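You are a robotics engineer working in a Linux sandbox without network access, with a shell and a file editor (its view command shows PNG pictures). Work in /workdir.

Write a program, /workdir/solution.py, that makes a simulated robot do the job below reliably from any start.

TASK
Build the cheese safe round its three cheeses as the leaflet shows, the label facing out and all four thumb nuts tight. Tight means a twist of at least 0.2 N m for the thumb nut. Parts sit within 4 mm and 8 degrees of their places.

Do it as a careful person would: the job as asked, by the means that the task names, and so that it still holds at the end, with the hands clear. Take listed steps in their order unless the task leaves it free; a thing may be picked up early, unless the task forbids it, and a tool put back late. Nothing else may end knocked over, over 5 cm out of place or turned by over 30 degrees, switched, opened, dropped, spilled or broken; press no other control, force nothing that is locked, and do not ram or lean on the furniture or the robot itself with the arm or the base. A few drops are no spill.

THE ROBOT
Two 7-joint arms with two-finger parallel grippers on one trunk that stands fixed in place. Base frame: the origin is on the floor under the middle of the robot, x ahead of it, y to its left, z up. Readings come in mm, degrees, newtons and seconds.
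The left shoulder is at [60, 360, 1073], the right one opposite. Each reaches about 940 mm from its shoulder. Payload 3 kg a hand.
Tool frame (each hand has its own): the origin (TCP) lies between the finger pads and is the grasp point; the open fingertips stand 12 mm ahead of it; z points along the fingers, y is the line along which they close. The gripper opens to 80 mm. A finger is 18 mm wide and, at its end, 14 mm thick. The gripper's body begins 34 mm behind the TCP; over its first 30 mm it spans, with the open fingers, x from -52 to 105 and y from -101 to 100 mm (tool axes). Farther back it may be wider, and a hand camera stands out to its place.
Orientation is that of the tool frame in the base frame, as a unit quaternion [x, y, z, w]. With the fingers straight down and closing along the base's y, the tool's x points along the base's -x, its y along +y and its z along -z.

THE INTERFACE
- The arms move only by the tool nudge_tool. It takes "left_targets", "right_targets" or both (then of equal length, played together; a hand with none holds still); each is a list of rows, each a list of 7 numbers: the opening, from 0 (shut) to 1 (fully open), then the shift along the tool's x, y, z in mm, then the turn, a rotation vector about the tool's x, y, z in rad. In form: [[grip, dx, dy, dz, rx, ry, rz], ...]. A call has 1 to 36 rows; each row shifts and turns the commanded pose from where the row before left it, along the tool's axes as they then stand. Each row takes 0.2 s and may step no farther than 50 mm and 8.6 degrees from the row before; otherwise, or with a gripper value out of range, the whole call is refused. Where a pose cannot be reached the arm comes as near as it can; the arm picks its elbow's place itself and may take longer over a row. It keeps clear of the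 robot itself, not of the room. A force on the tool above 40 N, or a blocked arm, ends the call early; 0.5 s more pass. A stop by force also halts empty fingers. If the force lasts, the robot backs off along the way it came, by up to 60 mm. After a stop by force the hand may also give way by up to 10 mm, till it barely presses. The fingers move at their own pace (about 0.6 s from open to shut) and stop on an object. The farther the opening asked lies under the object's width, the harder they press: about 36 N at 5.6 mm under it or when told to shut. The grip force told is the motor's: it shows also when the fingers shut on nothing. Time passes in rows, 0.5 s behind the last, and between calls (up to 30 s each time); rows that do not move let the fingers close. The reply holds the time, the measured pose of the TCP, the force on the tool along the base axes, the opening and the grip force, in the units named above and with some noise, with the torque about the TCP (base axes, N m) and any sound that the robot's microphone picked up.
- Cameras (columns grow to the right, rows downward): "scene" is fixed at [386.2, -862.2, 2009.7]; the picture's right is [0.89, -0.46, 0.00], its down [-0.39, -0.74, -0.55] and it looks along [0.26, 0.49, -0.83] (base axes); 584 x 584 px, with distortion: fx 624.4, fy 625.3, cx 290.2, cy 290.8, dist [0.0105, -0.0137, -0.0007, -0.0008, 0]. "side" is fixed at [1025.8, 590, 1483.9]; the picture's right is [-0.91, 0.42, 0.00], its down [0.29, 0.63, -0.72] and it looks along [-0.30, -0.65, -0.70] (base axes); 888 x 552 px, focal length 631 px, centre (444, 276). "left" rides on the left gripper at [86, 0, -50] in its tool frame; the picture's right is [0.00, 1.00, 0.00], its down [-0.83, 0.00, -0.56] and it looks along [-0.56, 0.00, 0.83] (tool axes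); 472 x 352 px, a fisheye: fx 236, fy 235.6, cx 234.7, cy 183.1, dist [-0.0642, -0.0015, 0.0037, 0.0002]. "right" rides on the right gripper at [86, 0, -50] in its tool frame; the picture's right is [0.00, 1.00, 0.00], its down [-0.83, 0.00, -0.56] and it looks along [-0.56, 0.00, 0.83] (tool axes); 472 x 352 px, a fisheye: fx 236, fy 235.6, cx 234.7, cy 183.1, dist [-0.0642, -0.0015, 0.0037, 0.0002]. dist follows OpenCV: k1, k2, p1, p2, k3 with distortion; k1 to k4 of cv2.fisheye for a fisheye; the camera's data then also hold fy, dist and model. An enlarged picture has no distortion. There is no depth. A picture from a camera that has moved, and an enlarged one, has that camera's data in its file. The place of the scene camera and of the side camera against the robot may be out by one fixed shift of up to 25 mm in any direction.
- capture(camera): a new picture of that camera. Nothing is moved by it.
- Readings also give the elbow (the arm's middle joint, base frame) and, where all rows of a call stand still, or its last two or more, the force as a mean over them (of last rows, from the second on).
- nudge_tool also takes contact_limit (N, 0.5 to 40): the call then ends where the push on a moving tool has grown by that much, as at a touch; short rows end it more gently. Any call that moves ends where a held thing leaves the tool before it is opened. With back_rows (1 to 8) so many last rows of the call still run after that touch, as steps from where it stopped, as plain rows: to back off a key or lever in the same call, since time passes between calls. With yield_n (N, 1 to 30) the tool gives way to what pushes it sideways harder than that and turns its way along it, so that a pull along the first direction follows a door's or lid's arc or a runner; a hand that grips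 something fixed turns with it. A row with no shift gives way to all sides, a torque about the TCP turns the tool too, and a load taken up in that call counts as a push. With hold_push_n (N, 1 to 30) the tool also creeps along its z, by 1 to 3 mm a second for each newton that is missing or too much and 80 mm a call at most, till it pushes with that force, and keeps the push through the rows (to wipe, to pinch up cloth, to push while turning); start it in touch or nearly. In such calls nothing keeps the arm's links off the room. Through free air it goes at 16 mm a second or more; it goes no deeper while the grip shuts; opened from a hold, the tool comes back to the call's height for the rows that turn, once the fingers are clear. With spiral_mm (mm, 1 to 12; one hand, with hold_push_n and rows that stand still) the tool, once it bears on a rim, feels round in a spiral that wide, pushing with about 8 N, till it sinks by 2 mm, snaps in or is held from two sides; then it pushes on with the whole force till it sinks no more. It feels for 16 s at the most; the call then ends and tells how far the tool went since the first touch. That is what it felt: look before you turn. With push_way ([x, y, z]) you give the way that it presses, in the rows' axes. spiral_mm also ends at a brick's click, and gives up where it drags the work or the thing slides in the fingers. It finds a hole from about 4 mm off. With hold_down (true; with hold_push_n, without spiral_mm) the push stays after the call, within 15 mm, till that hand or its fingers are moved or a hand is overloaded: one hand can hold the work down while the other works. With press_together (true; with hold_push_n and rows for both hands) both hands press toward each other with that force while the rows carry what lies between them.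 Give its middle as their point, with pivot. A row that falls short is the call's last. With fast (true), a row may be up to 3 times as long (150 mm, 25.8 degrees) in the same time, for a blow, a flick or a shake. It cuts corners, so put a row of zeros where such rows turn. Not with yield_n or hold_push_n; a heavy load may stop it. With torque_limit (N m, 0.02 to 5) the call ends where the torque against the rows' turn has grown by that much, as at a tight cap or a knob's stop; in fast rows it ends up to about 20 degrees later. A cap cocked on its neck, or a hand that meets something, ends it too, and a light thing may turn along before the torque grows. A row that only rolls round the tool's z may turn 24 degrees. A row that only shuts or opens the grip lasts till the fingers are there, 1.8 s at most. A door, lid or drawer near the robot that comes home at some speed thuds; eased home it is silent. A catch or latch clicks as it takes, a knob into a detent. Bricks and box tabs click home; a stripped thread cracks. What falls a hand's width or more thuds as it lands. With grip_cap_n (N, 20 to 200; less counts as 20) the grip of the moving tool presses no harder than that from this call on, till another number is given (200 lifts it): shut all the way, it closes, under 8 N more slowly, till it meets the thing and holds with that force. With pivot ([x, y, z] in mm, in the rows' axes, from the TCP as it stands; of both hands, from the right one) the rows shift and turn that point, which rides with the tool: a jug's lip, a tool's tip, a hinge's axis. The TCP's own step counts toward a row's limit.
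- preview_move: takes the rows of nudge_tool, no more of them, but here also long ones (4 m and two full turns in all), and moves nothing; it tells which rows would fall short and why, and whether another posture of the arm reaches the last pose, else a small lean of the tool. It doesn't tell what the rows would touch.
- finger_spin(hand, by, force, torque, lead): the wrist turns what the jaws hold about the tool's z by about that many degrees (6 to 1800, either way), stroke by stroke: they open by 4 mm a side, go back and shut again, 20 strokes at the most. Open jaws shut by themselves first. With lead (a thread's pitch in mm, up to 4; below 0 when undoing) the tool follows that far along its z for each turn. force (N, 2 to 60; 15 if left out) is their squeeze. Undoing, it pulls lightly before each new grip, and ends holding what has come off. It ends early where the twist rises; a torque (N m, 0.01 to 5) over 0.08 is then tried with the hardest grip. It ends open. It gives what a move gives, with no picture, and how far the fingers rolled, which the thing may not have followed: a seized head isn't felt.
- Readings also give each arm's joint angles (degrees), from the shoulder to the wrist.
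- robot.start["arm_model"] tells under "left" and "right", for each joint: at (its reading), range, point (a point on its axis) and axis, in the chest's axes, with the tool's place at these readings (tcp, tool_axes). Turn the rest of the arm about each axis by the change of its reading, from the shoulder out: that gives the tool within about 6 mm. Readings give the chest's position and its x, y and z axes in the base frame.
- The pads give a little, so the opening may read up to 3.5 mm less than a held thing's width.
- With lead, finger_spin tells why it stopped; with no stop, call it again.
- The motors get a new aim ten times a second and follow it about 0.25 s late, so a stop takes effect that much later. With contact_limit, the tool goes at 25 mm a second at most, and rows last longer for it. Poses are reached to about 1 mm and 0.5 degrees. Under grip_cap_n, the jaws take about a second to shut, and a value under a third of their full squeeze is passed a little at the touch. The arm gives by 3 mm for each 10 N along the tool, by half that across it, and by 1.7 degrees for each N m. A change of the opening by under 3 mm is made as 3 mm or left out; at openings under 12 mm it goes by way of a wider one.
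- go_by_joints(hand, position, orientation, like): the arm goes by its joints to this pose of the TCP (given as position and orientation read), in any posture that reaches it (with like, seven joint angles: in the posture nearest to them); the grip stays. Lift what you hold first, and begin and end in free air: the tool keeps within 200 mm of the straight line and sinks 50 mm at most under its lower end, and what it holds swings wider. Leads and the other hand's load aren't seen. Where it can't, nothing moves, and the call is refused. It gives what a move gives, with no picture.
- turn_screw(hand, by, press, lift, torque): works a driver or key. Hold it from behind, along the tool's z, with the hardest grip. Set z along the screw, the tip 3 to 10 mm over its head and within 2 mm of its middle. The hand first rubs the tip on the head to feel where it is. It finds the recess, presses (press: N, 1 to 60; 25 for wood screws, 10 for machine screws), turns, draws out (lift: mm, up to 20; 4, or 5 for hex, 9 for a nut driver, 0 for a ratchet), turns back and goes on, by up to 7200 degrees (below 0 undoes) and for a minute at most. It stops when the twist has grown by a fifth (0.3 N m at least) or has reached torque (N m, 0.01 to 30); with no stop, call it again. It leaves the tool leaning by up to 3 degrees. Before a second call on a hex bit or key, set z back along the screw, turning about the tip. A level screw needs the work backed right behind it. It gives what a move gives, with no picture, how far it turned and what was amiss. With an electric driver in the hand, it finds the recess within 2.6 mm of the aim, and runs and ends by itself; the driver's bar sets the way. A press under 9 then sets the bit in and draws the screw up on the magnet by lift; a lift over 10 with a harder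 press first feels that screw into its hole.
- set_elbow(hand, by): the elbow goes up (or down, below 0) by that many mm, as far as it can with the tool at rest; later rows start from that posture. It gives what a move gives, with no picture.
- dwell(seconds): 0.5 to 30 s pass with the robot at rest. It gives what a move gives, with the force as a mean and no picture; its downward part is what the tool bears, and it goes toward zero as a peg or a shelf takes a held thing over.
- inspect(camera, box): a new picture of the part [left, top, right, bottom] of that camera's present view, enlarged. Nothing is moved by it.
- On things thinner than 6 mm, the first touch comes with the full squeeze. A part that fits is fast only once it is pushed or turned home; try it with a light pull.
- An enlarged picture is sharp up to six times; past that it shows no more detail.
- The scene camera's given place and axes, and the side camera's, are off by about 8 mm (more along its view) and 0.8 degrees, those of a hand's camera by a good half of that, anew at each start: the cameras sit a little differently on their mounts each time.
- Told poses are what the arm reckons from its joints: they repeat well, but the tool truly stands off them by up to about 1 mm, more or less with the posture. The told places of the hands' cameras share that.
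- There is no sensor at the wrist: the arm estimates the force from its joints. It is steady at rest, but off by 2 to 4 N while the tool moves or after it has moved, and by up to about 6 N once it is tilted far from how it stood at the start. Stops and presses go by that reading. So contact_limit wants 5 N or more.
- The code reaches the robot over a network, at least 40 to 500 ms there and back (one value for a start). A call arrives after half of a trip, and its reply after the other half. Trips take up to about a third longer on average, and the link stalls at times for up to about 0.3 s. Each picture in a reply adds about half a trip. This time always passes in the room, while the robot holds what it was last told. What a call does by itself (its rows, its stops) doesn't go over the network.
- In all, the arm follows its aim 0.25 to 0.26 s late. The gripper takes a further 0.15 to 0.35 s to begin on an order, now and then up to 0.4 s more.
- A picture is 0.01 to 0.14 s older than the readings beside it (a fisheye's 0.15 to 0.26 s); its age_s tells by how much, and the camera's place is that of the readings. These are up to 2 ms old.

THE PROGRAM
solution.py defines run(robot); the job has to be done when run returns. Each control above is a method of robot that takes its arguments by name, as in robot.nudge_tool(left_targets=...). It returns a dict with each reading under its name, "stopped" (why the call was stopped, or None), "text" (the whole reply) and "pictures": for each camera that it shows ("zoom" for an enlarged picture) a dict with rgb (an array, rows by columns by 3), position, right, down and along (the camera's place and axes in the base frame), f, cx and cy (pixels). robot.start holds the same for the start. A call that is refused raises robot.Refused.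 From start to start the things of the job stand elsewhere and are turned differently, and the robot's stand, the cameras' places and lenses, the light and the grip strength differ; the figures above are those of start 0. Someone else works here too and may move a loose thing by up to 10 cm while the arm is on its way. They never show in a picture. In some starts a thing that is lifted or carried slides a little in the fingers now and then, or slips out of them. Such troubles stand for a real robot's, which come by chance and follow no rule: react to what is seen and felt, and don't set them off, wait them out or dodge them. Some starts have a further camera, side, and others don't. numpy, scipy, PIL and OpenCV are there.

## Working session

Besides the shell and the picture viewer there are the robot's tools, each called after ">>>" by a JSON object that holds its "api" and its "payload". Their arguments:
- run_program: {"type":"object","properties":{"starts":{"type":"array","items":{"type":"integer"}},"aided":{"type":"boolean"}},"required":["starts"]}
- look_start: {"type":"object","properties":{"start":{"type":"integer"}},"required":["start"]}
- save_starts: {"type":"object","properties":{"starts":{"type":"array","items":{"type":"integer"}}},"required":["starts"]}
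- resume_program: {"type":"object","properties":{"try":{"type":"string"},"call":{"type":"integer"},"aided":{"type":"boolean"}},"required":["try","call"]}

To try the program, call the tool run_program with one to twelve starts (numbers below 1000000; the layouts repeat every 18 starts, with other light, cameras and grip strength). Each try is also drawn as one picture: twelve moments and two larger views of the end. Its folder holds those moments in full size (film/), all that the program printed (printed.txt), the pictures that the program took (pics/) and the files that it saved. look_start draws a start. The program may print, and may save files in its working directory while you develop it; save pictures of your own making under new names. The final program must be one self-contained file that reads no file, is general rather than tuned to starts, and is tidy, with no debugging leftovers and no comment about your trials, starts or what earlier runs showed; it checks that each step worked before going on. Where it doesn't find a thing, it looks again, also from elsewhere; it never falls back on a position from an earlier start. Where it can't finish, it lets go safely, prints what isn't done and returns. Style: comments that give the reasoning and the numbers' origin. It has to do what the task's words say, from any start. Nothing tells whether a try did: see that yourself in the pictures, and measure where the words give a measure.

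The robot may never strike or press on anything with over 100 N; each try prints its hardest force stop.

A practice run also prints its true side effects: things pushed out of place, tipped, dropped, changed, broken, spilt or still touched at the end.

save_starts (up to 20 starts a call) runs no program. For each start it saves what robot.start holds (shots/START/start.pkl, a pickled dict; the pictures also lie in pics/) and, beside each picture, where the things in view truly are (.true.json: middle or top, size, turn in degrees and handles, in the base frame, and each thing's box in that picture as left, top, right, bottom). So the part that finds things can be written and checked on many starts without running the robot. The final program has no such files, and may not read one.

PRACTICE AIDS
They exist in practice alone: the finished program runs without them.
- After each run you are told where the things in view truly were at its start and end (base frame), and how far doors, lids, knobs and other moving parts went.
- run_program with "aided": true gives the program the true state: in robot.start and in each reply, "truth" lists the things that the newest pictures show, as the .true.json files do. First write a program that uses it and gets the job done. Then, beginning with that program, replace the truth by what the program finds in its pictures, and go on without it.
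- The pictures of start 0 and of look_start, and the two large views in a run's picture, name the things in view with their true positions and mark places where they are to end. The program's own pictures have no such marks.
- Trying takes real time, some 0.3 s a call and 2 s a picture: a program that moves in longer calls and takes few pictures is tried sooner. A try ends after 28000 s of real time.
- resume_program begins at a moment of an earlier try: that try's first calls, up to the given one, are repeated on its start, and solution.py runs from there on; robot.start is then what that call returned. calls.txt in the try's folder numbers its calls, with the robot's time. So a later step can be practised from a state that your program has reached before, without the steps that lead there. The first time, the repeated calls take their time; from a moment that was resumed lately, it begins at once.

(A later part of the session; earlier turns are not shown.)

```bash
cd /workdir; sed -n 421,820p dev/builder.py
```

```text
        if not grip:
            raise Failure("the rack's bar is out of reach")
        self.leave(arm)
        self.follow(rack)
        self.slide_base(Grip(rack.seat @ grip.pose, grip.width, grip.depth), goal_cost)
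        self.let_go(arm)
        self.lift(arm, 100)
        self.check_base(arm)
        if spare_reach(partial(apply, self.base.pose)) < 15:
            raise Mishap("the base hasn't come along")

    # -- step 3: the cheeses

    def set_cheese(self, kind):
        """Each keeps the turn that it had on the slate, as far as the rods leave the hand room for that."""
        arm = self.right
        self.fetch(kind, cheese_grips(kind))
        cloud = self.cloud()

        def cost(seat):
            tool = self.tool_for(arm, self.base.pose @ seat)
            cramped = clearance(tool, arm.grip.opening, cloud) < 1.5 or not arm.reaches(tool)
            return abs(yaw_of(seat)) + 1000 * cramped

        seat = min((placed(CHEESES[kind], 0, FLOOR + SLAT_TOP, yaw) for yaw in range(-180, 180, 15)), key=cost)
        self.bring_over(seat, 20)
        self.move({arm: [self.tool_for(arm, self.base.pose @ seat, 5)]})
        self.feel(arm, self.tool_for(arm, self.base.pose @ seat, -0.5), 6.0, 1.5)
        self.release(seat)

    def check_cheeses(self):
        """Look at those that have been set; one that has been pushed loses its seat and is set again."""
        arm = self.right
        for cheese in self.all_of(*CHEESES):
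            if cheese.seat is not None:
                seat, cheese.seat = cheese.seat, None
                self.see_seated(cheese, seat, self.lookout(arm, self.base.pose @ tool_pose(seat[0, 3], 0, 110, 0)))
                cheese.seat = seat
            elif cheese.home is not None:
                self.set_cheese(cheese.kind)

    # -- step 4: the posts

    def set_post(self, rod):
        arm, seat, mouth = self.right, placed(*rod, FLOOR, POST_YAWS[rod]), ROD_TOP - FLOOR
        self.fetch("post", [grip for grip in post_grips() if abs(arm.twist(self.base.pose @ seat @ grip.pose)) < 135])
        self.travel(arm, self.against_table(arm, self.tool_for(arm, self.base.pose @ seat, mouth + 28)))
        self.check_hold(arm)
        self.bring_over(seat, mouth + 14, see_hold=False)
        target = self.ease_in(self.base.pose @ seat, mouth + 3, mouth - 6, may_swing=False)
        self.lower(self.tool_for(arm, target, 12))
        self.stir_in(self.base.pose @ seat)
        self.release(seat)

    def stir_in(self, target):
        """The socket has less play than the rod, so the post often lands on its rim, 6 mm high. Lightly
        pressed, and swung round its top by a degree, its foot goes round the rod until it drops in."""
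        arm = self.right
        for press in (0.6, 1.0, 0.3, 1.4, 0.6, 1.0):
            if self.feel(arm, self.tool_for(arm, target, -1.5), 6.0, 1.5) < 4:
                return
            pressed = self.tool_for(arm, target, self.pose_of(arm.held)[2, 3] - target[2, 3] - press)
            swings = [turn("z", way) @ turn("y", 1.0) @ turn("z", -way) for way in range(0, 540, 45)]
            self.move({arm: [pressed @ swing for swing in swings] + [pressed]})
        raise Mishap("the post doesn't go into its socket")

    # -- steps 5 and 6: the panels

    def hand_over_pose(self, yaw):
        """The left hand's, with the panel turned like this and low over the barest place that both arms reach."""
        left, panel, cloud = self.left, self.left.held, self.cloud()
        room = room_map(cloud, ROOM)
        tools = [self.tool_for(left, placed(*spot, TABLE + 10, yaw)) for spot in lattice((680, -160), (780, -40), 20)]
        tools.sort(key=lambda tool: -room(apply(tool @ panel.pose, panel.shape.skin)).min())
        for height, tool in product(range(0, 200, 5), tools):
            tool = raised(tool, height)
            if (left.reaches(tool, 25) and clearance(tool, left.grip.opening, cloud, panel) > 8
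                    and clearance(tool @ shift(z=-left.grip.hover), left.grip.opening, cloud) > 12):
                return tool
        raise Failure("there is no room to hand the panel over")

    def hand_over(self, panel):
        """The left hand holds the panel out, far end to the right, just over the table;
        the right one looks at its face and at its end, and takes it by the top rail."""
        left, right = self.left, self.right
        end = -np.sign(left.grip.pose[0, 3])
        grip = rail_grip(panel, end)
        self.travel(left, self.hand_over_pose(-90 * end))
        self.leave(left)
        try:
            above = panel.pose @ grip.pose @ shift(z=-grip.hover)
            views = []
            for pose in (above @ shift(65, 25, -30) @ turn("z", 65), above):
                self.travel(right, pose, grip.opening, make_room=False)
                views.append(self.enlarged(right, apply(panel.pose, panel.shape.skin), 10))
            if fit(views, {panel: HELD_OUT}, self.in_room(), 16, FROM_AFAR)[panel] < 0.4:
                raise Mishap(f"the {panel.kind} can't be made out in the left hand")
            if panel.kind == "labelled panel":
                self.label_side = label_side(views[0], panel)
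            self.reach_round(right, panel, grip)
            self.close_on(right, panel, grip)
        except Mishap:
            panel.pose, panel.hand, left.held = inverse(left.pose) @ panel.pose, left.name, panel
            raise
        self.let_go(left)

    def take_panel(self, panel):
        """Returns whether a hand has a grip on it. Only the left one comes in level, and only with its y up."""
        def is_handy(arm, grip):
            _, y_up, z_up = (panel.pose @ grip.pose)[2, :3]
            return z_up < -0.4 or arm is self.left and y_up > 0.7

        choices = [(self.left, corner_grips(panel)), (self.right, [rail_grip(panel, -1), rail_grip(panel, 1)])]
        on_base = self.on_base(panel)
        for arm, grips in choices[::-1] if on_base else choices:
            grips = [grip for grip in grips if is_handy(arm, grip)]
            if arm is self.left and self.best_grip(arm, panel, grips):
                self.take_posture(arm, ELBOW_LEFT if panel.has_fallen else ELBOW_RIGHT, slack=5)
            if self.take(arm, panel, grips):
                panel.shape = SHAPES[panel.kind]
                self.feel(arm, arm.within_reach(raised(arm.aim, 160 if on_base else 32)), limit=10.0)
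                return True
        return False

    def plan_slide(self, panel):
        """The arm, grip and moves that bring a toppled panel nearest to its goal. Loose nuts don't count, as they
        can be moved, nor does what it already lies on."""
        goal_cost, cloud = slide_goal(panel), self.cloud([panel, *self.loose("nut")])
        level = placed(*panel.middle[:2], TABLE, yaw_of(panel.pose))
        extent = np.abs(apply(inverse(level) @ panel.pose, panel.shape.hull)).max(0)
        cloud = cloud[(np.abs(apply(inverse(level), cloud)) > extent + 8)[:, :2].any(1)]
        best, least = None, np.inf
        for arm, grip in product(self.arms, pressing_grips(panel)):
            moves = least > 0 and self.best_grip(arm, panel, [grip]) and slide_route(
                arm, panel, grip, cloud, 75, np.arange(-180, 181, 10), goal_cost)
            if moves and len(moves) > 1:
                end = moves[-1] @ panel.pose
                cost = goal_cost(partial(apply, end), yaw_of(end))
                if cost < least:
                    best, least = (arm, grip, moves), cost
        if best is None:
            raise Failure(f"the {panel.kind} can be neither taken nor slid where it is")
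        return best

    def slide_panel(self, panel):
        """The pads grip wood better than the table does, so a panel that lies follows fingertips that press on it."""
        arm, grip, moves = self.plan_slide(panel)
        swept = np.vstack([apply(move @ panel.pose, panel.shape.skin) for move in moves])
        for nut in self.loose("nut"):
            for mover in self.right, self.left:
                if room_map(swept, ROOM)(nut.place) < 22 and self.take(mover, nut, nut_grips()):
                    self.lift(mover, 15)
                    self.put_down(mover, self.free_spot(mover, swept))
                    break
        tool = panel.pose @ grip.pose
        self.take_posture(arm)
        self.travel(arm, raised(tool, 20), grip.opening)
        self.lost.append(panel)
        if not self.feel(arm, raised(tool, 6)):
            self.feel(arm, raised(tool, -10), step=1.0)
        hold = inverse(arm.pose) @ panel.pose
        self.play({arm: arm.rows([move @ arm.aim for move in moves], 15, 5)}, hold_push_n=10)
        panel.pose = arm.pose @ hold
        self.play({arm: arm.rows([raised(arm.aim, 40)], 20)})
        self.get_clear()
        self.find_lost()

    def fetch_panel(self, kind):
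        """From the stand by way of the left hand; or from wherever it has ended up."""
        panel = min(self.loose(kind), key=lambda part: (part.home is None, np.linalg.norm(part.place - self.left.shoulder)))
        for arm in self.arms:
            if arm.held not in (None, panel):
                self.put_down(arm, self.free_spot(arm))
        slides = 0
        while not panel.hand and not self.take_panel(panel):
            if not panel.has_fallen or slides == 6:
                raise Failure(f"the {kind} can't be taken where it is")
            self.slide_panel(panel)
            slides += 1
        if self.left.held:
            self.hand_over(panel)
        return panel

    def check_panel_hold(self):
        """Across the pads by its edges, between them by its end face. Returns that face as it looks now."""
        arm, panel = self.right, self.right.held
        view, before = self.view_of_held(arm), panel.pose
        fit([view], {panel: ACROSS_PADS}, reach=4)
        panel.pose = EndFace(view, panel).measured_pose()
        if panel.pose is None or fit([view], {panel: ACROSS_PADS}, reach=0)[panel] < 0.45:
            panel.pose = before
            raise Mishap(f"the {panel.kind} doesn't sit in the fingers as it did")
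        return EndFace(view, panel)

    def wall(self, rods, seen=False):
        """A frame at the floor of the first rod's groove, level with the posts' tops, with x towards
        the other groove; on request from pictures, as each post has 1 mm of play on its rod."""
        arm = self.right
        tops = [Part("post top", self.base.pose @ placed(*rod, EAVES, POST_YAWS[rod])) for rod in rods]
        for top in tops if seen else ():
            expected, view = top.pose, self.enlarged(arm, apply(top.pose, top.shape.skin), 8)
            if not view or fit([view], {top: IN_SOCKET}, [self.base, arm.held], 4)[top] < 0.7 or gap(expected, top.pose)[0] > 5:
                raise Mishap("a post's top can't be made out")
        near, far = (top.place + GROOVE * max(top.pose[:3, :2].T, key=lambda axis: axis @ (other.place - top.place))
                     for top, other in (tops, tops[::-1]))
        return placed(*near[:2], self.base.place[2] + EAVES, np.degrees(np.arctan2(*(far - near)[1::-1])))

    def tool_at_wall(self, wall, along, depth, rise=0.0, near=0.0, far=0.0):
        """Where the tool has to be for the held panel's lower corner on the camera's side to be `along` from
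        its groove's floor and `depth` deep, the far corner `rise` higher, and the two `near` and `far` aside."""
        panel = self.right.held
        half, end = panel.shape.high[0], np.sign(panel.pose[0, 0])
        lie = turn("z", np.degrees((far - near) / (2 * half))) @ turn("y", -np.degrees(rise / (2 * half)))
        return wall @ shift(along, near, -depth) @ lie @ inverse(panel.pose @ placed(end * half, 0, 0, 90 + 90 * end))

    def enter_grooves(self, rods, aside):
        """Returns the wall's frame and the sidesteps with which both corners went in."""
        arm, misses = self.right, [0, 0]
        while max(misses) < len(GROOVE_STEPS):
            # Right over its slot the panel would hide one of the posts, and the other would hide its foot.
            self.travel(arm, self.tool_at_wall(self.wall(rods), 1, -36, 0, aside, aside))
            face = self.check_panel_hold()
            self.check_base(arm)
            wall, sidesteps = self.wall(rods, seen=True), [GROOVE_STEPS[count] for count in misses]
            along, _, rise = ENTRY[0][1][0]
            self.move({arm: [self.tool_at_wall(wall, along, depth, rise, *sidesteps) for depth in (-36, -4)]}, settle=1)
            for corner, poses in ENTRY:
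                # A corner that lands on a post swings the panel by 2 degrees or more; a rub, by a third of that.
                if any(self.feel(arm, self.tool_at_wall(wall, *pose, *sidesteps), 6.0, 1.5) > 1.5 for pose in poses) \
                        or EndFace(self.view_of_held(arm), arm.held).moved_since(face) > 0.5:
                    misses[corner] += 1
                    break
            else:
                return wall, sidesteps
            self.feel(arm, raised(arm.aim, 50), limit=12.0)
        raise Mishap(f"the {arm.held.kind} doesn't find its grooves")

    def set_panel(self, kind, rods):
        arm, panel = self.right, self.fetch_panel(kind)
        middle = apply(self.base.pose, (*np.mean(rods, 0), DECK))
        outward = (middle - self.base.place) * (1, 1, 0)

        def drawback(rods):
            tool = self.tool_at_wall(self.wall(rods), 0, 0)
            label_inside = kind == "labelled panel" and self.label_side * (tool @ panel.pose)[:3, 1] @ outward < 0
            return abs(arm.twist(tool)) + 1000 * label_inside

        rods = min((rods, rods[::-1]), key=drawback)
        # The panel is measured beside its slot: outside, against the table, where the arm allows that.
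        aside = 45 * np.sign(self.wall(rods)[:3, 1] @ outward)
        if not arm.is_at_ease(self.tool_at_wall(self.wall(rods), 1, -36, 0, aside, aside)):
            aside = -aside
        wall, sidesteps = self.enter_grooves(rods, aside)
        self.lower(self.tool_at_wall(wall, 0.8, EAVES - DECK - 4, 0, *sidesteps))
        if self.feel(arm, self.tool_at_wall(wall, 0.8, EAVES - DECK + 1, 0, *sidesteps), 6.0, 1.5) > 3.5:
            raise Mishap(f"the {kind} doesn't reach the base")
        yaw = yaw_of(inverse(self.base.pose) @ self.pose_of(panel))
        seat = placed(*np.mean(rods, 0), DECK, 90 * round(yaw / 90))
        self.let_go(arm)
        heading = np.degrees(np.arctan2(outward[1], outward[0]))
        faces = [tool_pose(*middle[:2], TABLE + ROD_TOP + 40, heading + turned) for turned in (0, 30, -30, 50, -50)]
        self.see_seated(panel, seat, next(pose for pose in faces if abs(arm.twist(pose)) < 125))
        if kind == "labelled panel":
            self.label_side = label_side(self.enlarged(arm, apply(panel.pose, panel.shape.skin)), panel)
            if self.label_side * panel.pose[:3, 1] @ outward < 0:
                raise Mishap("the label faces inward")
        panel.seat = seat

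    # -- step 7: the roof

    def set_roof(self):
        arm, seat, mouth = self.right, shift(z=EAVES), ROD_TOP - EAVES
        if arm.held or self.on_base(self.all_of("roof")[0]):
            self.put_down(arm, self.fetch("roof", roof_grips()).home)
        # The held roof hides everything, so the rods are looked at first, from where the hand will be.
        self.travel(arm, self.base.pose @ tool_pose(0, 0, ROD_TOP + 90, 0), 80)
        self.check_base(arm)
        self.fetch("roof", roof_grips())
        seat = min((seat, seat @ turn("z", 180)),
                   key=lambda seat: abs(arm.twist(self.tool_for(arm, self.base.pose @ seat))))
        self.bring_over(seat, mouth + 14, see_base=False)
        target = self.ease_in(self.base.pose @ seat, mouth + 4, mouth - 8, may_swing=True)
        self.lower(self.tool_for(arm, target, 4))
        if self.feel(arm, self.tool_for(arm, target, -1.5), 6.0, 1.5) > 4:
            raise Mishap("the roof doesn't reach the posts")
        self.release(seat)

    # -- step 8: the nuts

    def is_on_rod(self, nut, rod):
        x, y, z = apply(inverse(self.base.pose), self.pose_of(nut)[:3, 3])
        return np.hypot(x - rod[0], y - rod[1]) < 8 and EAVES < z < ROD_TOP - 3

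    def find_rod(self, rod):
        """Its tip, from two sides at right angles; the wrist ends wound back for the first stroke."""
        arm, tip = self.right, Part("rod end", self.base.pose @ shift(*rod, ROD_TOP))
        views = []
        for twist in (STROKE / 2 - 90, STROKE / 2):
            self.travel(arm, self.tool_for(arm, placed(*tip.place, arm.easy_yaw(tip.place) + twist), 22))
            views.append(self.enlarged(arm, apply(tip.pose, tip.shape.skin), 10))
        if fit(views, {tip: STANDING_ROUND}, reach=5)[tip] < 0.5:
            raise Mishap("the rod's tip can't be made out")
        return placed(*tip.place, arm.easy_yaw(tip.place) + STROKE / 2)

    def start_nut(self, rod):
        """A nut slides 6 mm onto its rod before the thread takes. Set on the tip up to 2 mm off, it
        centres itself when it is turned under a light push."""
        arm = self.right
        for _ in range(3):
            nut = self.fetch("nut", nut_grips())
            place = apply(self.base.pose, (*rod, ROD_TOP))
            self.bring_over(placed(*rod, ROD_TOP, arm.easy_yaw(place) + STROKE / 2 - 90 - yaw_of(self.base.pose)), 22)
            if abs(nut.place[2] - NUT_HOLD) < 2:
                break
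            # It has slid, and may hang askew: it is set on the roof, between the rod and the handle, and taken anew.
            spot = apply(self.base.pose, (0.55 * rod[0], 0.8 * rod[1], EAVES + ROOF))
            self.put_down(arm, placed(*spot, yaw_of(self.pose_of(nut))))
        else:
            raise Mishap("the nut keeps sliding in the fingers")
        tip = self.find_rod(rod)
        self.move({arm: [self.tool_for(arm, tip, 3)]}, settle=1)
        for way in (1, -1, 1):
            self.feel(arm, raised(arm.aim, tip[2, 3] - 7 - (arm.aim @ nut.pose)[2, 3]), 6.0, 1.2)
            if self.pose_of(nut)[2, 3] < tip[2, 3] - 3.5:
                return nut
            self.play({arm: arm.rows([raised(arm.aim, -1.5)], 1.0) + arm.roll(way * STROKE)})
        raise Mishap("the nut doesn't go onto its rod")

    def stroke(self, nut, shut, degrees=STROKE, step=23.9):
        """Wind the wrist back with open fingers if need be, shut them, and turn the nut, following it down its
        thread. Once it is home the pads slip, at a twist that goes with their squeeze and can't harm the thread."""
        arm, rows = self.right, []
        if arm.twist(arm.aim) - degrees < -STROKE / 2 - 5:
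            arm.opening = 33.0
            upright = tool_pose(*arm.aim[:2, 3], nut.place[2] + NUT_HOLD, yaw_of(arm.aim))
            rows = arm.still(1) + arm.rows([upright], 5.0) + arm.roll(arm.twist(arm.aim) - STROKE / 2)
        arm.opening = shut
        if self.play({arm: rows + arm.still(1)}, grip_cap_n=32) or not arm.pinches(arm.grip):
            raise Mishap("the nut isn't between the fingers")
        lead = min(PITCH * degrees / 360, nut.place[2] - self.base.place[2] - EAVES - ROOF)
        stopped = self.play({arm: arm.rows([raised(arm.aim, -lead)], 1.0) + arm.roll(degrees, step) + arm.still(2)})
        nut.pose = shift(*arm.pose[:2, 3], nut.place[2] - lead)
        if stopped:
            raise Mishap(stopped)

    def felt_twist(self, nut):
        """The twist that the nut holds against a short turn, less the reading with open fingers. Friction in
        the wrist's joints hides a changing part of it, so the best of several tries counts."""
        arm, best = self.right, 0.0
        for _ in range(8):
            self.stroke(nut, 0.0, 6, 2)
            held = arm.moment[2]
            self.set_opening(arm, 33.0)
            best = max(best, held - arm.moment[2])
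            if best >= TIGHT:
                break
        return best

    def set_nut(self, rod):
        arm = self.right
        nut = next((nut for nut in self.loose("nut") if self.is_on_rod(nut, rod)), None)
        if nut is None or not (arm.held or self.take(arm, nut, nut_grips())):
            nut = self.start_nut(rod)
        self.leave(arm)
        # Six turns, or eight strokes, bring it onto the roof. They are made with the lightest grip, the last with a firm one.
        twist = 0.0
        for light_strokes in (8, 2, 2):
            if twist < TIGHT:
                for _ in range(light_strokes):
                    self.stroke(nut, 22.0)
                self.stroke(nut, 0.0, step=12)
                twist = max(twist, self.felt_twist(nut))
        if twist < TIGHT / 2:   # a free nut reads a quarter at most
            raise Mishap("the nut doesn't come tight")
        if twist < TIGHT:
            print(f"A nut has come to its stop, but only {twist:.2f} N m of its twist could be felt.")
        self.let_go(arm)
        self.check_base(arm)
        seat = shift(*rod, EAVES + ROOF)
        self.see_seated(nut, seat, arm.aim)
        nut.seat = seat


def run(robot):
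    builder = Builder(robot)
    steps = builder.steps()
    for number, (name, step) in enumerate(steps):
        try:
            builder.carry_out(step)
        except Exception as error:      # whatever it was, nothing may stay in the hands
            print(f"Giving up at '{name}': {error}. Not done: {', '.join(name for name, _ in steps[number:])}.")
            break
    else:
        print("The cheese safe is built.")
    builder.stand_down()
```

```bash
cd /workdir; cat dev/finder.py
```

```text
# ----------------------------------------------------------------------------
# Finding parts whose places are not known
# ----------------------------------------------------------------------------

# Tone and its spread for each material, measured against the table's tone in
# the same camera, which cancels that camera's colour cast and brightness.
COLOURS = {
    "table": ((0.0, 0.0, 0.0), (0.07, 0.07, 0.9)),
    "wood": ((0.35, -0.19, -0.03), (0.07, 0.1, 0.4)),
    "pale wood": ((0.27, -0.07, 0.36), (0.08, 0.09, 0.4)),
    "cream": ((0.14, 0.11, 0.47), (0.08, 0.08, 0.35)),
    "blue": ((-0.15, 0.31, 0.0), (0.13, 0.15, 0.5)),
    "brass": ((0.32, -0.85, 0.0), (0.2, 0.4, 0.9)),
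    "white": ((0.12, 0.19, 0.62), (0.09, 0.1, 0.3)),
    "grey": ((0.11, 0.21, -0.05), (0.07, 0.08, 0.3)),
    "orange": ((0.45, -0.36, 0.26), (0.09, 0.11, 0.3)),
    "dark": ((0.11, 0.24, -0.6), (0.08, 0.1, 0.35)),
}


def tone(rgb):
    """Red against green, blue against green, and green, as logarithms."""
    red, green, blue = np.moveaxis(np.log(rgb + 4), -1, 0)
    return np.stack([red - green, blue - green, green], -1)


def learn_table_tone(view):
    """The table's tone is the commonest one where the table lies in the picture."""
    seen = apply(inverse(view.eye()), lattice((*TABLE_AREA[0], TABLE), (*TABLE_AREA[1], TABLE), 12))
    tones = tone(view.colours(to_pixels(view.lens, seen[view.shows(seen)])[None])[0])
    alike = np.linalg.norm(tones[:, None, :2] - tones[None, ::10, :2], axis=2) < 0.04
    view.camera.table_tone = np.median(tones[alike[:, alike.sum(0).argmax()]], 0)


def likeness(view, rgb, colour):
    middle, width = COLOURS[colour]
    # In a bright picture the colour's red may lie beyond what the sensor can show.
    red, blue, green = view.camera.table_tone + middle
    expected = tone(np.minimum(np.exp(green + np.array([red, 0, blue])) - 4, 245))
    return np.exp(-0.5 * (((tone(rgb) - expected) / width) ** 2).sum(-1))


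class Overhead:
    """All views laid onto one level plane. What lies in that plane agrees
    between them; what lies above or below it smears."""

    def __init__(self, views, height, low, high, pitch, colour):
        xs, ys = np.arange(low[0], high[0], pitch), np.arange(low[1], high[1], pitch)
        self.grid = np.stack(np.meshgrid(xs, ys, height, indexing="ij"), -1)[:, :, 0]
        size = self.grid.shape[:2]
        total, self.colour, self.edges = np.full(size, 1e-9), np.zeros(size), np.zeros((8, *size))
        for view in views:
            seen = apply(inverse(view.eye()), self.grid.reshape(-1, 3))
            pixels = to_pixels(view.lens, seen).reshape(*size, 2)
            distance = np.linalg.norm(seen, axis=1).reshape(size)
            # Near and steep views count most.
            weight = view.usable(pixels) * (seen[:, 2].reshape(size) > 5) * (view.eye()[2, 3] - height) / distance ** 4
            weight *= view.lens["f"] * 1e6
            if weight.max() <= 0:
                continue
            rgb = view.colours(pixels)
            shades = cv2.GaussianBlur(np.log(rgb + 15), (0, 0), 0.7)
            by_x, by_y = np.gradient(shades, axis=(0, 1))
            for k, angle in enumerate(np.arange(8) * np.pi / 8):
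                across = np.linalg.norm(by_x * np.cos(angle) + by_y * np.sin(angle), axis=2)
                along = np.linalg.norm(by_y * np.cos(angle) - by_x * np.sin(angle), axis=2)
                strength = np.maximum(across - along, 0)
                self.edges[k] += weight * cv2.dilate(strength / (strength + 0.06), np.ones((2, 2)))
            self.colour += weight * np.sqrt(likeness(view, rgb, colour))
            total += weight
        self.colour, self.edges = (self.colour / total) ** 2, self.edges / total


def top_face(shape, attitude):
    """Height, inner points, rim points and rim headings of the face that a part shows from above."""
    height = shape.top + attitude[2, 3] if tilt_of(attitude) < 1 else apply(attitude, shape.hull)[:, 2].max()
    if shape.is_round:
        headings = np.arange(24) * np.pi / 12
        rim = shape.high[0] * np.column_stack([np.cos(headings), np.sin(headings)])
        return height, np.vstack([0.7 * rim, 0.35 * rim[::2]]), rim, headings
    points, directions = shape.seen_from(1000 * attitude[2, :3])
    points, directions = apply(attitude, points), directions @ attitude[:3, :3].T
    inner = apply(attitude, skin_of(grown(shape.boxes, -2.0), spacing=4.0))
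    inner = inner[np.abs(inner[:, 2] + 2 - height) < 0.5, :2]
    inner = inner[np.linalg.norm(inner, axis=1) >= shape.bore]
    level = np.flatnonzero((np.abs(points[:, 2] - height) < 0.5) & (np.abs(directions[:, 2]) < 0.1))
    level = level[::1 + len(level) // 120]
    headings = np.arctan2(directions[level, 1], directions[level, 0]) + np.pi / 2
    return height, inner[np.linspace(0, len(inner) - 1, 41).astype(int)], points[level, :2], headings


def candidates(views, shape, low, high, count, attitude=np.eye(4)):
    """Likely poses within an area, with their scores, best first: the part's colour inside
    its top face, edges along that face's rim, and other colours round it and in its bore."""
    height, inner, rim, headings = top_face(shape, attitude)
    half = np.abs(rim).max(0)
    radius, pitch = np.linalg.norm(half), 3.0 if half.min() > 30 else 2.0
    ring = along_edges(rectangle(*(half + 7), 0), half.sum() / 8)[0][:, :2]
    border = int((radius + 12) / pitch) + 1
    plane = Overhead(views, TABLE + height, np.subtract(low, border * pitch), np.add(high, border * pitch),
                     pitch, shape.colour)
    width = plane.colour.shape[1]
    colour, edges = plane.colour.ravel(), plane.edges.reshape(8, -1)
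    core = 2 * int(half.min() / pitch) + 1
    cells = np.argwhere(cv2.blur(plane.colour, (core, core))[border:-border, border:-border] > 0.15) + border
    cells = cells @ (width, 1)
    yaws = [0.0] if shape.is_round else np.arange(0, shape.period, min(np.degrees(2 * pitch / radius), 10))
    hollow = 1 - colour[cells] if shape.bore else 1.0

    def at(points, yaw, among):
        return among[:, None] + np.rint(points @ turn("z", yaw)[:2, :2].T / pitch).astype(int) @ (width, 1)

    scores = np.zeros((len(yaws), len(cells)))
    for row, yaw in zip(scores, yaws):
        filled = hollow * colour[at(inner, yaw, cells)].mean(1) * (1 - 0.8 * colour[at(ring, yaw, cells)].mean(1))
        best = np.argsort(-filled)[:1500]
        bins = np.rint((headings + np.radians(yaw)) * 8 / np.pi).astype(int) % 8
        row[best] = filled[best] * edges[bins, at(rim, yaw, cells[best])].mean(1) ** 2
    found, places = [], plane.grid.reshape(-1, 3)[cells, :2]
    while len(found) < count and scores.size and scores.max() > 0.003:
        row, column = np.unravel_index(scores.argmax(), scores.shape)
        pose = placed(*places[column], TABLE, yaws[row])
        found.append((pose @ attitude, scores[row, column]))
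        scores[:, (np.abs((places - places[column]) @ pose[:2, :2]) < 0.8 * half + 8).all(1)] = 0
    return found


def nearest_turn(pose, yaw, period):
    """The same placing of a part that repeats every `period` degrees, turned as near to `yaw` as it can be."""
    return pose @ turn("z", period * round(wrap(yaw - yaw_of(pose)) / period))


def sighting(view, part):
    """The edges of a board in the view of a camera that may sit far off its told place."""
    best, best_support = None, 0.72
    # A camera that sits higher or lower sees the board smaller or larger.
    for lift in (0, -6, 6, -12, 12, -18, 18):
        for pose, _ in candidates([view], part.shape, part.place[:2] - 50, part.place[:2] + 50, 1, shift(z=lift)):
            seen = Part(part.kind, nearest_turn(pose, yaw_of(part.pose), 180))
            found = fit([view], {seen: UNBOUND}, reach=6, widths=FROM_AFAR)[seen]
            if found > best_support:
                best, best_support = traces_of([view], [seen], [], 0.6)[0], found
                best.part = part
        if best_support > 0.86:
            break
    return best


def calibrate(traces):
    """Find how the cameras sit on the hands from sightings of the base and the
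    roof. Returns the sightings that agree with each other."""
    traces = list(traces)
    while traces:
        priors = {t.part: (t.part.pose, STANDING) for t in traces}
        for window in (300, 30, 3):
            for trace in traces:
                trace.window = window
            solve(traces, priors, calibrate=True)
        worst = max(traces, key=lambda t: np.linalg.norm(t.view.error[:3, 3]))
        if np.linalg.norm(worst.view.error[:3, 3]) < 1.0:    # the arm itself errs by up to 1 mm
            break
        traces.remove(worst)
    return traces


def best_views(part, views, count=3):
    """The views that show the part largest."""
    def size(view):
        seen = apply(view.seen_pose(part), part.shape.skin[::5])
        return (view.shows(seen) * view.lens["f"] ** 0.5 / np.linalg.norm(seen, axis=1) ** 2).sum()
    return sorted(views, key=size)[-count:]


def overlaps(part, others):
    """Does it take up room that others have? The box round a turned body has empty corners, 0.3 radii deep;
    the lie of a toppled part is known to about 4 mm."""
    shape = part.shape
    depth = 1 + 0.3 * shape.high[0] if shape.is_round else 4.0 if part.has_fallen else 2.5
    for other in others:
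        for points, inset in (other.shape.skin, 0), (other.shape.core, 3):
            points = apply(inverse(part.pose) @ other.pose, points)
            if other.kind != "stand" and nearest_box(points, shape.bulk, 1.0) < inset - depth:
                return True
    return False


def ground_at(place, others):
    """The height of the highest flat thing at a place."""
    heights = [TABLE]
    for other in others:
        spot = apply(inverse(other.pose), place)[:2]
        heights += [other.place[2] + (STAND_FLOOR if other.kind == "stand" else high[2])
                    for low, high in other.shape.boxes if ((low[:2] < spot) & (spot < high[:2])).all()]
    return max(heights)


def make_out(guess, views, others):
    """Fit a part in each way in which it may rest about there: level, or propped up by something. Returns
    the best fit and its support. A loose fit finds edges more easily, so it has to be better by a margin."""
    shape, yaw, ground = guess.shape, yaw_of(guess.pose), ground_at(guess.middle, others)
    if shape.is_round:
        level = [np.eye(4), turn("x", 180)]
        propped = [np.eye(4)] + [turn("z", heading) @ turn("x", 100) for heading in range(0, 360, 30)]
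    else:
        # A post's grooves and a short panel's length are easily mistaken by a quarter turn.
        quarters = 4 if shape.bore else 2 if guess.has_fallen and guess.kind == "short panel" else 1
        level = [turn("z", 90 * quarter) @ turn("x", 90 * guess.has_fallen) for quarter in range(quarters)]
        propped = [turn(axis, degrees) @ lie for lie in level[:2] for axis in "xy" for degrees in (-20, -8, 8, 20)]
    # Over the base, a part may also have dropped into its seat or be caught on the rods.
    seats = TABLE + np.array([FLOOR, EAVES, ROD_TOP - 6, ROD_TOP]) if max(ground, guess.place[2]) > TABLE + 15 else []
    if guess.kind in PANELS and not guess.has_fallen:   # it can't stand on anything high
        ground, seats = min(ground, TABLE + DECK), []
    fits = []
    for attitudes, heights, sigma, margin in ((level, {TABLE, ground, *seats}, STANDING, 0),
                                              (propped, {TABLE, ground}, PROPPED, 0.08)):
        for attitude, height in product(attitudes, heights):
            part = Part(guess.kind, placed(*guess.middle[:2], height, yaw) @ shape.resting(attitude), shape=shape)
            support = fit(views, {part: sigma}, others, 8 if shape.is_round else 14, FROM_AFAR)[part]
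            if apply(part.pose, shape.hull)[:, 2].min() > TABLE - 6 and not overlaps(part, others):
                fits.append((part, support - margin))
    return max(fits, key=lambda found: found[1], default=(guess, 0.0))


def likely_places(part, views, area, others):
    """Where a missing part may be, standing or toppled, likeliest first."""
    kind = part.kind
    ways = [(SHAPES[kind], np.eye(4))]
    if kind in TOPPLED:
        ways.append((TOPPLED[kind], TOPPLED[kind].resting(turn("x", 90))))
    heights = {0, 16, 16 * min(round((part.place[2] - TABLE) / 16), 10)}    # no higher than the rods
    found = [(Part(kind, pose, shape=shape), score) for (shape, attitude), height in product(ways, heights)
             for pose, score in candidates(views, shape, *area, 7, raised(attitude, height))]
    if not part.has_fallen:     # right below, in its slot or seat, it hardly stands out
        found.append((Part(kind, placed(*part.place, yaw_of(part.pose))), 0.2))
    tried = [other for other in others if other.kind == kind]
    for guess, _ in sorted(found, key=lambda pair: -pair[1])[:24]:
        if not any(np.linalg.norm((guess.middle - other.middle)[:2]) < 10 and guess.has_fallen == other.has_fallen
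                   for other in tried):
            tried.append(guess)
            guess, support = make_out(guess, best_views(guess, views), others)
            if support > 0.4:
                yield guess


def oriented(found, last, views):
    """The outline tells neither a part's front nor a toppled part's top. It has
    turned as little as can be since its last pose, and has toppled over its foot."""
    pose = found.pose
    if found.shape not in TOPPLED.values():
        return nearest_turn(pose, yaw_of(last), found.shape.period)
    ends = [pose, pose @ shift(z=found.shape.high[2]) @ turn("y", 180)]
    if found.kind == "labelled panel":
        for end in ends:
            if sum(shows_label(view, Part(found.kind, end)) for view in views) > len(views) / 2:
                return end
        # Face down, it rests on its knob, which raises the stile to the label's right by 4 degrees.
        if 0.03 < abs(pose[2, 0]) < 0.1:
            return max(ends, key=lambda end: end[2, 0] * end[2, 1])
    return max(ends, key=lambda end: end[:3, 2] @ (found.middle - last[:3, 3] + 100 * last[:3, 2]))
```

```bash
cd /workdir; cat dev/vision.py
```

```text
# ----------------------------------------------------------------------------
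# Pictures, and fitting the parts' edges to them
# ----------------------------------------------------------------------------

def nominal_mount():
    """The hand camera's frame (right, down, along) in the tool frame."""
    c, s = np.cos(np.radians(34.2)), np.sin(np.radians(34.2))
    return frame((86, 0, -50), np.array([[0, 1, 0], [-c, 0, -s], [-s, 0, c]]).T)


def spread(x, y, z, rx, ry, rz):
    """Standard deviations of a step, given in mm and degrees."""
    return np.r_[x, y, z, np.radians([rx, ry, rz])]


# How far a pose may be from the guess. A standing thing is free in its plane;
# a held one can sink and swing between the pads (tool axes).
STANDING = spread(10, 10, 0.3, 0.1, 0.1, 10)
STANDING_ROUND = spread(10, 10, 0.3, 0.1, 0.1, 0.01)
PROPPED = spread(10, 10, 6, 6, 6, 10)
GRIPPED = spread(0.4, 0.5, 4, 0.4, 5, 0.4)
SWUNG = spread(0.1, 0.5, 0.1, 0.4, 5, 0.4)
SEATED = spread(3, 3, 3, 1, 1, 3)
GRIPPED_ROUND = spread(2, 0.7, 3, 0.5, 3, 0.01)
SUNK = spread(0.01, 0.7, 3, 0.01, 0.01, 0.01)   # of a nut the fingers leave too little in view to tell more
ACROSS_PADS = spread(0.01, 0.7, 0.01, 0.8, 0.01, 0.5)
IN_SOCKET = spread(3, 3, 0.5, 0.1, 0.1, 2)
HELD_OUT = spread(10, 1.5, 6, 0.7, 5, 0.7)      # a panel in the other hand, in its own axes
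UNBOUND = spread(20, 20, 10, 2, 2, 10)
MOUNT_ERROR = spread(5, 5, 5, 0.6, 0.6, 0.6)        # as the robot's description gives it
ARM_ERROR = spread(0.3, 0.3, 0.3, 0.06, 0.06, 0.06)  # told against true pose, view by view


def told_pose(picture):
    return frame(picture["position"], np.column_stack([picture["right"], picture["down"], picture["along"]]))


class Camera:
    def __init__(self, hand, picture, tool):
        self.hand = hand
        self.lens = {key: value for key, value in picture.items() if key != "rgb"}
        self.told_mount = inverse(tool) @ told_pose(picture)
        self.mount = nominal_mount()    # the true one, once calibrated
        self.table_tone = None      # the table's colour in it, as a white balance


def to_pixels(lens, points):
    """Project points that are given in the camera's frame."""
    x, y, z = points.T
    if lens.get("model") == "fisheye":
        radius = np.maximum(np.hypot(x, y), 1e-9)
        angle = np.minimum(np.arctan2(radius, z), 1.6)
        scale = angle * np.polyval(np.r_[np.array(lens["dist"])[::-1], 1.0], angle ** 2) / radius
    else:
        scale = 1 / np.maximum(z, 1e-3)
    return np.column_stack([lens["cx"] + lens["f"] * scale * x,
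                            lens["cy"] + lens.get("fy", lens["f"]) * scale * y])


def blocked(eye, points, boxes):
    """Which lines of sight from the eye to the points pass through one of the boxes?"""
    if not len(boxes) or not len(points):
        return np.zeros(len(points), bool)
    rays = points - eye
    rays = np.where(np.abs(rays) < 1e-9, 1e-9, rays)[:, None]
    a, b = (boxes[:, 0] - eye) / rays, (boxes[:, 1] - eye) / rays
    enter, leave = np.minimum(a, b).max(2), np.maximum(a, b).min(2)
    return ((enter < leave) & (enter < 1) & (leave > 0)).any(1)


def grown(boxes, by):
    return boxes + np.array([[-by], [by]])


class View:
    """One picture of a hand camera. The arm creeps by half a millimetre after
    a move, so the tool's pose is taken from the picture's own data."""

    def __init__(self, picture, camera, opening):
        self.lens = {key: value for key, value in picture.items() if key != "rgb"}
        self.rgb = cv2.GaussianBlur(picture["rgb"].astype(np.float32), (0, 0), 0.7)
        self.camera, self.tool = camera, told_pose(picture) @ inverse(camera.told_mount)
        self.error = np.eye(4)      # how far the tool truly stood off its told pose
        boxes = hand_boxes(opening)
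        self.fingers = grown(np.r_[boxes[:1], boxes[6:]], 1.0)

    def eye(self):
        return self.tool @ self.error @ self.camera.mount

    def seen_pose(self, part):
        """The part's pose in the camera's frame."""
        if part.hand == self.camera.hand:
            return inverse(self.camera.mount) @ part.pose
        return inverse(self.eye()) @ part.pose

    def shows(self, points):
        """Which points (camera frame) lie in the picture and clear of the hand?"""
        pixels = to_pixels(self.lens, points)
        height, width = self.rgb.shape[:2]
        good = (points[:, 2] > 5) & (pixels > 3).all(1) & (pixels < (width - 4, height - 4)).all(1)
        # The lens gives a round picture, 60 degrees to each side.
        good &= points[:, 2] > np.cos(np.radians(57)) * np.linalg.norm(points, axis=1)
        mount = self.camera.mount
        good[good] = ~blocked(mount[:3, 3], apply(mount, points[good]), self.fingers)
        return good

    def usable(self, pixels):
        """Which pixels show the room rather than the hand or the lens's black corners?"""
        mask = np.zeros(self.rgb.shape[:2], np.uint8)
        mask[3:-3, 3:-3] = 1
        if self.lens.get("model") == "fisheye":
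            rows, columns = np.indices(mask.shape)
            mask &= np.hypot(columns - self.lens["cx"], rows - self.lens["cy"]) < 0.93 * self.lens["f"]
        for low, high in self.fingers:
            seen = apply(inverse(self.camera.mount), lattice(low, high, 12))
            outline = to_pixels(self.lens, seen[seen[:, 2] > 8]).astype(np.int32)
            cv2.fillConvexPoly(mask, cv2.convexHull(outline), 0)
        pixels = pixels.astype(np.float32)
        return cv2.remap(mask, pixels[..., 0], pixels[..., 1], cv2.INTER_NEAREST)

    def colours(self, pixels):
        pixels = np.asarray(pixels, np.float32)
        return cv2.remap(self.rgb, pixels[..., 0], pixels[..., 1], cv2.INTER_LINEAR,
                         borderMode=cv2.BORDER_REPLICATE)


def step_jacobian(points, gradients):
    """How gradient . point changes with a small step of the points' frame."""
    return np.hstack([gradients, np.cross(points, gradients)])


class Trace:
    """The edge points of one part that one view can show, and how strong an
    edge the picture has at each distance across them."""

    def __init__(self, view, part, others, reach):
        self.view, self.part = view, part
        pose = view.seen_pose(part)
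        eye = inverse(pose)[:3, 3]
        points, directions = part.shape.seen_from(eye)
        keep = view.shows(apply(pose, points))
        keep[keep] = ~blocked(eye, points[keep], grown(part.shape.boxes, -0.35))
        for other in others:
            if other is not part and keep.any():
                into = inverse(view.seen_pose(other))
                keep[keep] = ~blocked(into[:3, 3], apply(into @ pose, points[keep]), other.shape.bulk)
        rays = points - eye
        keep &= np.linalg.norm(np.cross(rays, directions), axis=1) > 0.2 * np.linalg.norm(rays, axis=1)
        self.points, directions = points[keep], directions[keep]
        self.count = len(self.points)
        if not self.count:
            return
        seen = apply(pose, self.points)
        self.pixels = to_pixels(view.lens, seen)
        tangents = to_pixels(view.lens, apply(pose, self.points + 0.1 * directions)) - self.pixels
        tangents /= np.linalg.norm(tangents, axis=1)[:, None]
        self.normals = tangents[:, ::-1] * (1, -1)
        self.scale = view.lens["f"] / np.linalg.norm(seen, axis=1)      # pixels per mm
        width = int(min(reach * np.median(self.scale), 90)) + 3
        self.pitch = 0.5 if width < 25 else 1.0
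        offsets = np.arange(-width, width + 0.1, self.pitch)
        across = self.pixels[:, None] + offsets[None, :, None] * self.normals[:, None]
        profile = sum(view.colours(across + k * tangents[:, None]) for k in (-1.5, 0, 1.5)) / 3
        # Contrast per pixel against the brightness there, so that shade and exposure don't count.
        change = np.linalg.norm(profile[:, 2:] - profile[:, :-2], axis=2) / (2 * self.pitch)
        self.strength = change / (np.linalg.norm(profile[:, 1:-1], axis=2) + 30)
        self.offsets = offsets[1:-1]

    def pick_edges(self, reach):
        """Take the likeliest edge within about `reach` mm of each point."""
        s, rows = self.strength, np.arange(self.count)
        peak = np.zeros_like(s)
        peak[:, 1:-1] = (s[:, 1:-1] >= s[:, 2:]) & (s[:, 1:-1] > s[:, :-2])
        self.window = np.maximum(reach * self.scale, 1.5)
        nearness = np.exp(-(self.offsets / self.window[:, None]) ** 2)
        best = np.argmax(peak * np.sqrt(s) * nearness, 1).clip(1, s.shape[1] - 2)
        before, at, after = s[rows, best - 1], s[rows, best], s[rows, best + 1]
        offset = self.offsets[best] + 0.5 * self.pitch * (before - after) / np.minimum(before - 2 * at + after, -1e-9)
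        self.weight = peak[rows, best] * np.clip((at - 0.008) / 0.03, 0, 1)
        self.found = self.pixels + offset.clip(-99, 99)[:, None] * self.normals

    def linearise(self):
        """Misfit in pixels, and its change with steps of the part, the mount and the tool."""
        view, part = self.view, self.part
        pose = view.seen_pose(part)
        seen = apply(pose, self.points)
        pixels = to_pixels(view.lens, seen)
        gradients = np.column_stack([((to_pixels(view.lens, seen + 0.01 * axis) - pixels) * self.normals).sum(1)
                                     for axis in np.eye(3)]) / 0.01
        mount = view.camera.mount
        in_tool = step_jacobian(apply(mount, seen), gradients @ mount[:3, :3].T)
        if part.hand == view.camera.hand:
            by_part, by_tool = in_tool, 0 * in_tool
        else:
            into = inverse(step_axes(part, part.pose)) @ part.pose @ inverse(pose)
            by_part, by_tool = step_jacobian(apply(into, seen), gradients @ into[:3, :3].T), -in_tool
        misfit = ((pixels - self.found) * self.normals).sum(1)
        return misfit, by_part, -step_jacobian(seen, gradients), by_tool


def step_axes(part, pose):
    """Steps of a held part are taken in the tool's axes, those of others in level axes that turn with them."""
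    return np.eye(4) if part.hand else placed(*apply(pose, part.shape.middle)[:2], pose[2, 3], yaw_of(pose))


def stepped(part, pose, step):
    axes = step_axes(part, pose)
    return axes @ from_step(step) @ inverse(axes) @ pose


def solve(traces, priors, calibrate=False):
    """Robust least squares over the parts' poses, each view's arm error and,
    on request, the cameras' mounts. priors: {part: (guess, spread)}."""
    views = list(dict.fromkeys(t.view for t in traces))
    cameras = list(dict.fromkeys(v.camera for v in views)) if calibrate else []
    from_several_places = any(gap(view.tool, views[0].tool)[0] > 3 for view in views)
    unknowns = list(priors) + (views if from_several_places else []) + cameras
    slot = {u: slice(6 * i, 6 * i + 6) for i, u in enumerate(unknowns)}
    for _ in range(4):
        normal, right = np.zeros((6 * len(unknowns),) * 2), np.zeros(6 * len(unknowns))
        for unknown, s in slot.items():
            if unknown in priors:
                guess, sigma = priors[unknown]
                axes = step_axes(unknown, guess)
                off = inverse(axes) @ unknown.pose @ inverse(guess) @ axes
            elif unknown in views:
                off, sigma = unknown.error, ARM_ERROR
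            else:
                off, sigma = inverse(nominal_mount()) @ unknown.mount, MOUNT_ERROR
            normal[s, s] += np.diag(sigma ** -2)
            right[s] -= to_step(off) / sigma ** 2
        for trace in traces:
            misfit, *jacobians = trace.linearise()
            # Neighbouring points share their errors, so each counts as rather uncertain.
            noise = np.hypot(0.5, 0.4 * trace.scale)
            weight = trace.weight / (noise ** 2 * (1 + (2.5 * misfit / trace.window) ** 2) ** 2)
            blocks = [(slot[u], j) for u, j in zip((trace.part, trace.view.camera, trace.view), jacobians) if u in slot]
            for s, j in blocks:
                right[s] -= j.T @ (weight * misfit)
                for t, k in blocks:
                    normal[s, t] += j.T @ (weight[:, None] * k)
        step = np.linalg.solve(normal, right)
        for unknown, s in slot.items():
            if unknown in priors:
                unknown.pose = stepped(unknown, unknown.pose, step[s])
            elif unknown in views:
                unknown.error = unknown.error @ from_step(step[s])
            else:
                unknown.mount = unknown.mount @ from_step(step[s])


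def traces_of(views, parts, others, reach):
    traces = [Trace(view, part, others, 2 * reach) for view in views for part in parts]
    traces = [t for t in traces if t.count >= 8]
    for trace in traces:
        trace.pick_edges(reach)
    return traces


def snap(part, views, others, sigma, reach):
    """Try a grid of steps in the part's three freest directions and take the
    one that lays most of its edges on edges of the pictures."""
    traces = traces_of(views, [part], others, reach)
    if not traces:
        return
    by_part = [t.linearise()[1] for t in traces]
    motion = np.sqrt(np.mean(np.vstack([j / t.scale[:, None] for j, t in zip(by_part, traces)]) ** 2, 0))
    free = np.argsort(-motion * sigma)[:3]
    limit = np.minimum(0.7 * reach / np.maximum(motion[free], 1e-9), 2.5 * sigma[free])
    counts = np.clip(np.ceil(9 * limit * motion[free] / (0.7 * reach)), 0, 9).astype(int)
    grid = np.stack(np.meshgrid(*[np.linspace(-m, m, 2 * n + 1) for m, n in zip(limit, counts)]), -1).reshape(-1, 3)
    score, total = np.zeros(len(grid)), 0
    for trace, jacobian in zip(traces, by_part):
        some = slice(None, None, 1 + trace.count // 250)
        blur = max(1, int(0.1 * reach * np.median(trace.scale) / trace.pitch))
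        strength = trace.strength[some] / (trace.strength[some] + 0.04)
        strength = cv2.blur(cv2.dilate(strength, np.ones((1, 2 * (blur // 2) + 1))), (2 * blur + 1, 1))
        index = (grid @ jacobian[some][:, free].T - trace.offsets[0]) / trace.pitch
        index = np.rint(index).astype(int).clip(0, strength.shape[1] - 1)
        score += strength[np.arange(len(strength)), index].sum(1)
        total += len(strength)
    step = np.zeros(6)
    step[free] = grid[np.argmax(score / total - 0.01 * ((grid / limit) ** 2).sum(1))]
    part.pose = stepped(part, part.pose, step)


def support(traces, part):
    """The share of the part's visible edge points that lie on an edge of the pictures."""
    hits = [t.weight * (np.abs(t.linearise()[0]) < np.maximum(0.5 * t.scale, 0.7)) for t in traces if t.part is part]
    return float(np.mean(np.concatenate(hits))) if hits else 0.0


FROM_AFAR = (3, 2, 1.2, 0.8, 0.6)   # mm within which edges are taken, round by round, after a rough guess


def fit(views, freedoms, others=(), reach=6.0, widths=(1.5, 0.8, 0.6)):
    """Fit parts ({part: spread}) that lie within `reach` mm of their poses. Returns each part's support."""
    others = list(dict.fromkeys([*others, *freedoms]))
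    priors = {part: (part.pose, sigma) for part, sigma in freedoms.items()}
    for part, sigma in freedoms.items():
        for width in (reach, reach / 3):
            if width >= 2:
                snap(part, views, others, sigma, width)
    for width in widths:
        traces = traces_of(views, freedoms, others, width)
        solve(traces, priors)
    return {part: support(traces, part) for part in freedoms}


def fit_held(view, part, sigma, others):
    """Fit a part in the fingers. It may have sunk and swung since the last look, so several
    guesses are tried; the one that it hasn't moved wins a close call. Returns the support."""
    last, best, most = part.pose, part.pose, 0.0
    for swing in (0, -2, 2, -4, 4, -6, 6, -9, 9) if sigma[4] > 0.01 else (0,):
        for sink in np.arange(0, 15, 3.5) if sigma[2] > 1 else (0,):
            part.pose = shift(z=sink) @ turn("y", swing) @ last
            found = fit([view], {part: sigma}, others, reach=0, widths=(2.5, 1.2, 0.6))[part]
            if found > most + 0.02:
                best, most = part.pose, found
        if most > 0.93:
            break
    part.pose = best
    return most


class EndFace:
    """A panel held by its top rail shows the camera little but one end face, as a narrow
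    strip. Edge fitting can't tell there how it has sunk or swung. The shades along
    the strip's middle can: they give the angles of its foot, the rail's joint and its top."""

    PITCH = 0.05
    ANGLES = np.arange(3.0, 58.0, PITCH)    # from the tool's z, towards the fingers

    def __init__(self, view, panel):
        self.eye, self.pose = view.camera.mount[:3, 3], panel.pose
        self.end = panel.shape.high[0] * np.sign(panel.pose[0, 0])
        eye, angles = apply(inverse(panel.pose), self.eye), np.radians(self.ANGLES)
        rays = np.column_stack([-np.sin(angles), 0 * angles, np.cos(angles)]) @ panel.pose[:3, :3]
        to_end = (self.end - eye[0]) / rays[:, 0]
        lengths = np.maximum(np.where(to_end > 0, to_end, np.inf).clip(0, 190), (PANEL_HEIGHT - eye[2]) / rays[:, 2])
        middle = (eye + rays * lengths[:, None]) * (1, 0, 1)
        pixels = np.array([to_pixels(view.lens, apply(view.seen_pose(panel), middle + (0, y, 0)))
                           for y in np.linspace(-1.2, 1.2, 9)])
        self.shade = np.log(view.colours(pixels).mean(0) + 15)
        self.slope = gaussian_filter1d(self.shade, 3, axis=0, order=1) / self.PITCH

    def angle(self, pose, height):
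        x, _, z = apply(pose, (self.end, 0, height)) - self.eye
        return np.degrees(np.arctan2(-x, z))

    def foot(self):
        """Walk down the plain stile to the first change of shade by 15 % that lasts
        for 0.8 degrees. The lower rail's joint, just before it, is half as wide."""
        start = np.searchsorted(self.ANGLES, self.angle(self.pose, 0) + 11)
        for i in range(start, 20, -1):
            plain = np.median(self.shade[i + 6:i + 50], axis=0)
            if np.linalg.norm(self.shade[i - 16:i] - plain, axis=1).min() > 0.15:
                near = slice(i - 6, i + 8)
                return self.ANGLES[near][np.linalg.norm(self.slope[near], axis=1).argmax()]
        return None

    def measured_pose(self):
        """For each sink the foot's angle gives the swing; the right sink lays the top and the joint on lines."""
        foot = self.foot()
        if foot is None:
            return None
        lines = gaussian_filter1d(np.linalg.norm(self.slope, axis=1), 4)
        best, most = None, 0.0
        for sink in np.arange(-6, 16, 0.1):
            swings = np.array([-15, -5, 0, 5, 15])
            feet = [self.angle(shift(z=sink) @ turn("y", swing) @ self.pose, 0) for swing in swings]
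            pose = shift(z=sink) @ turn("y", np.interp(-foot, -np.array(feet), swings)) @ self.pose
            score = np.sqrt(np.interp([self.angle(pose, PANEL_HEIGHT), self.angle(pose, RAIL)], self.ANGLES, lines)).sum()
            if score > most:
                best, most = pose, score
        return best

    def moved_since(self, earlier):
        """By how many degrees the top and the joint have moved in the picture; the foot may be hidden."""
        low, high = np.searchsorted(self.ANGLES, [self.angle(self.pose, RAIL) - 1.5, self.angle(self.pose, PANEL_HEIGHT) + 1.5])
        shifts = np.arange(-60, 61)
        return self.PITCH * abs(shifts[np.argmax([(earlier.slope[low:high] * np.roll(self.slope, n, 0)[low:high]).sum() for n in shifts])])


def shows_label(view, panel):
    """The label, 60 mm long, is white on the blue top rail. So on its
    face the rail's middle is at least half as red again as its ends."""
    pose = view.seen_pose(panel)
    side = np.sign(inverse(pose)[1, 3])
    middle, ends = (view.colours(to_pixels(view.lens, apply(pose, points))[None])[0, :, 0].mean()
                    for xs in (range(-24, 25, 3), (-46, -42, -38, 38, 42, 46))
                    for points in [[(x, 3 * side, RAIL + z) for x in xs for z in (4, 7, 10)]])
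    return middle > 1.5 * ends


def label_side(view, panel):
    """The sign of y on the panel's labelled face."""
    return np.sign(inverse(view.seen_pose(panel))[1, 3]) * (1 if shows_label(view, panel) else -1)
```

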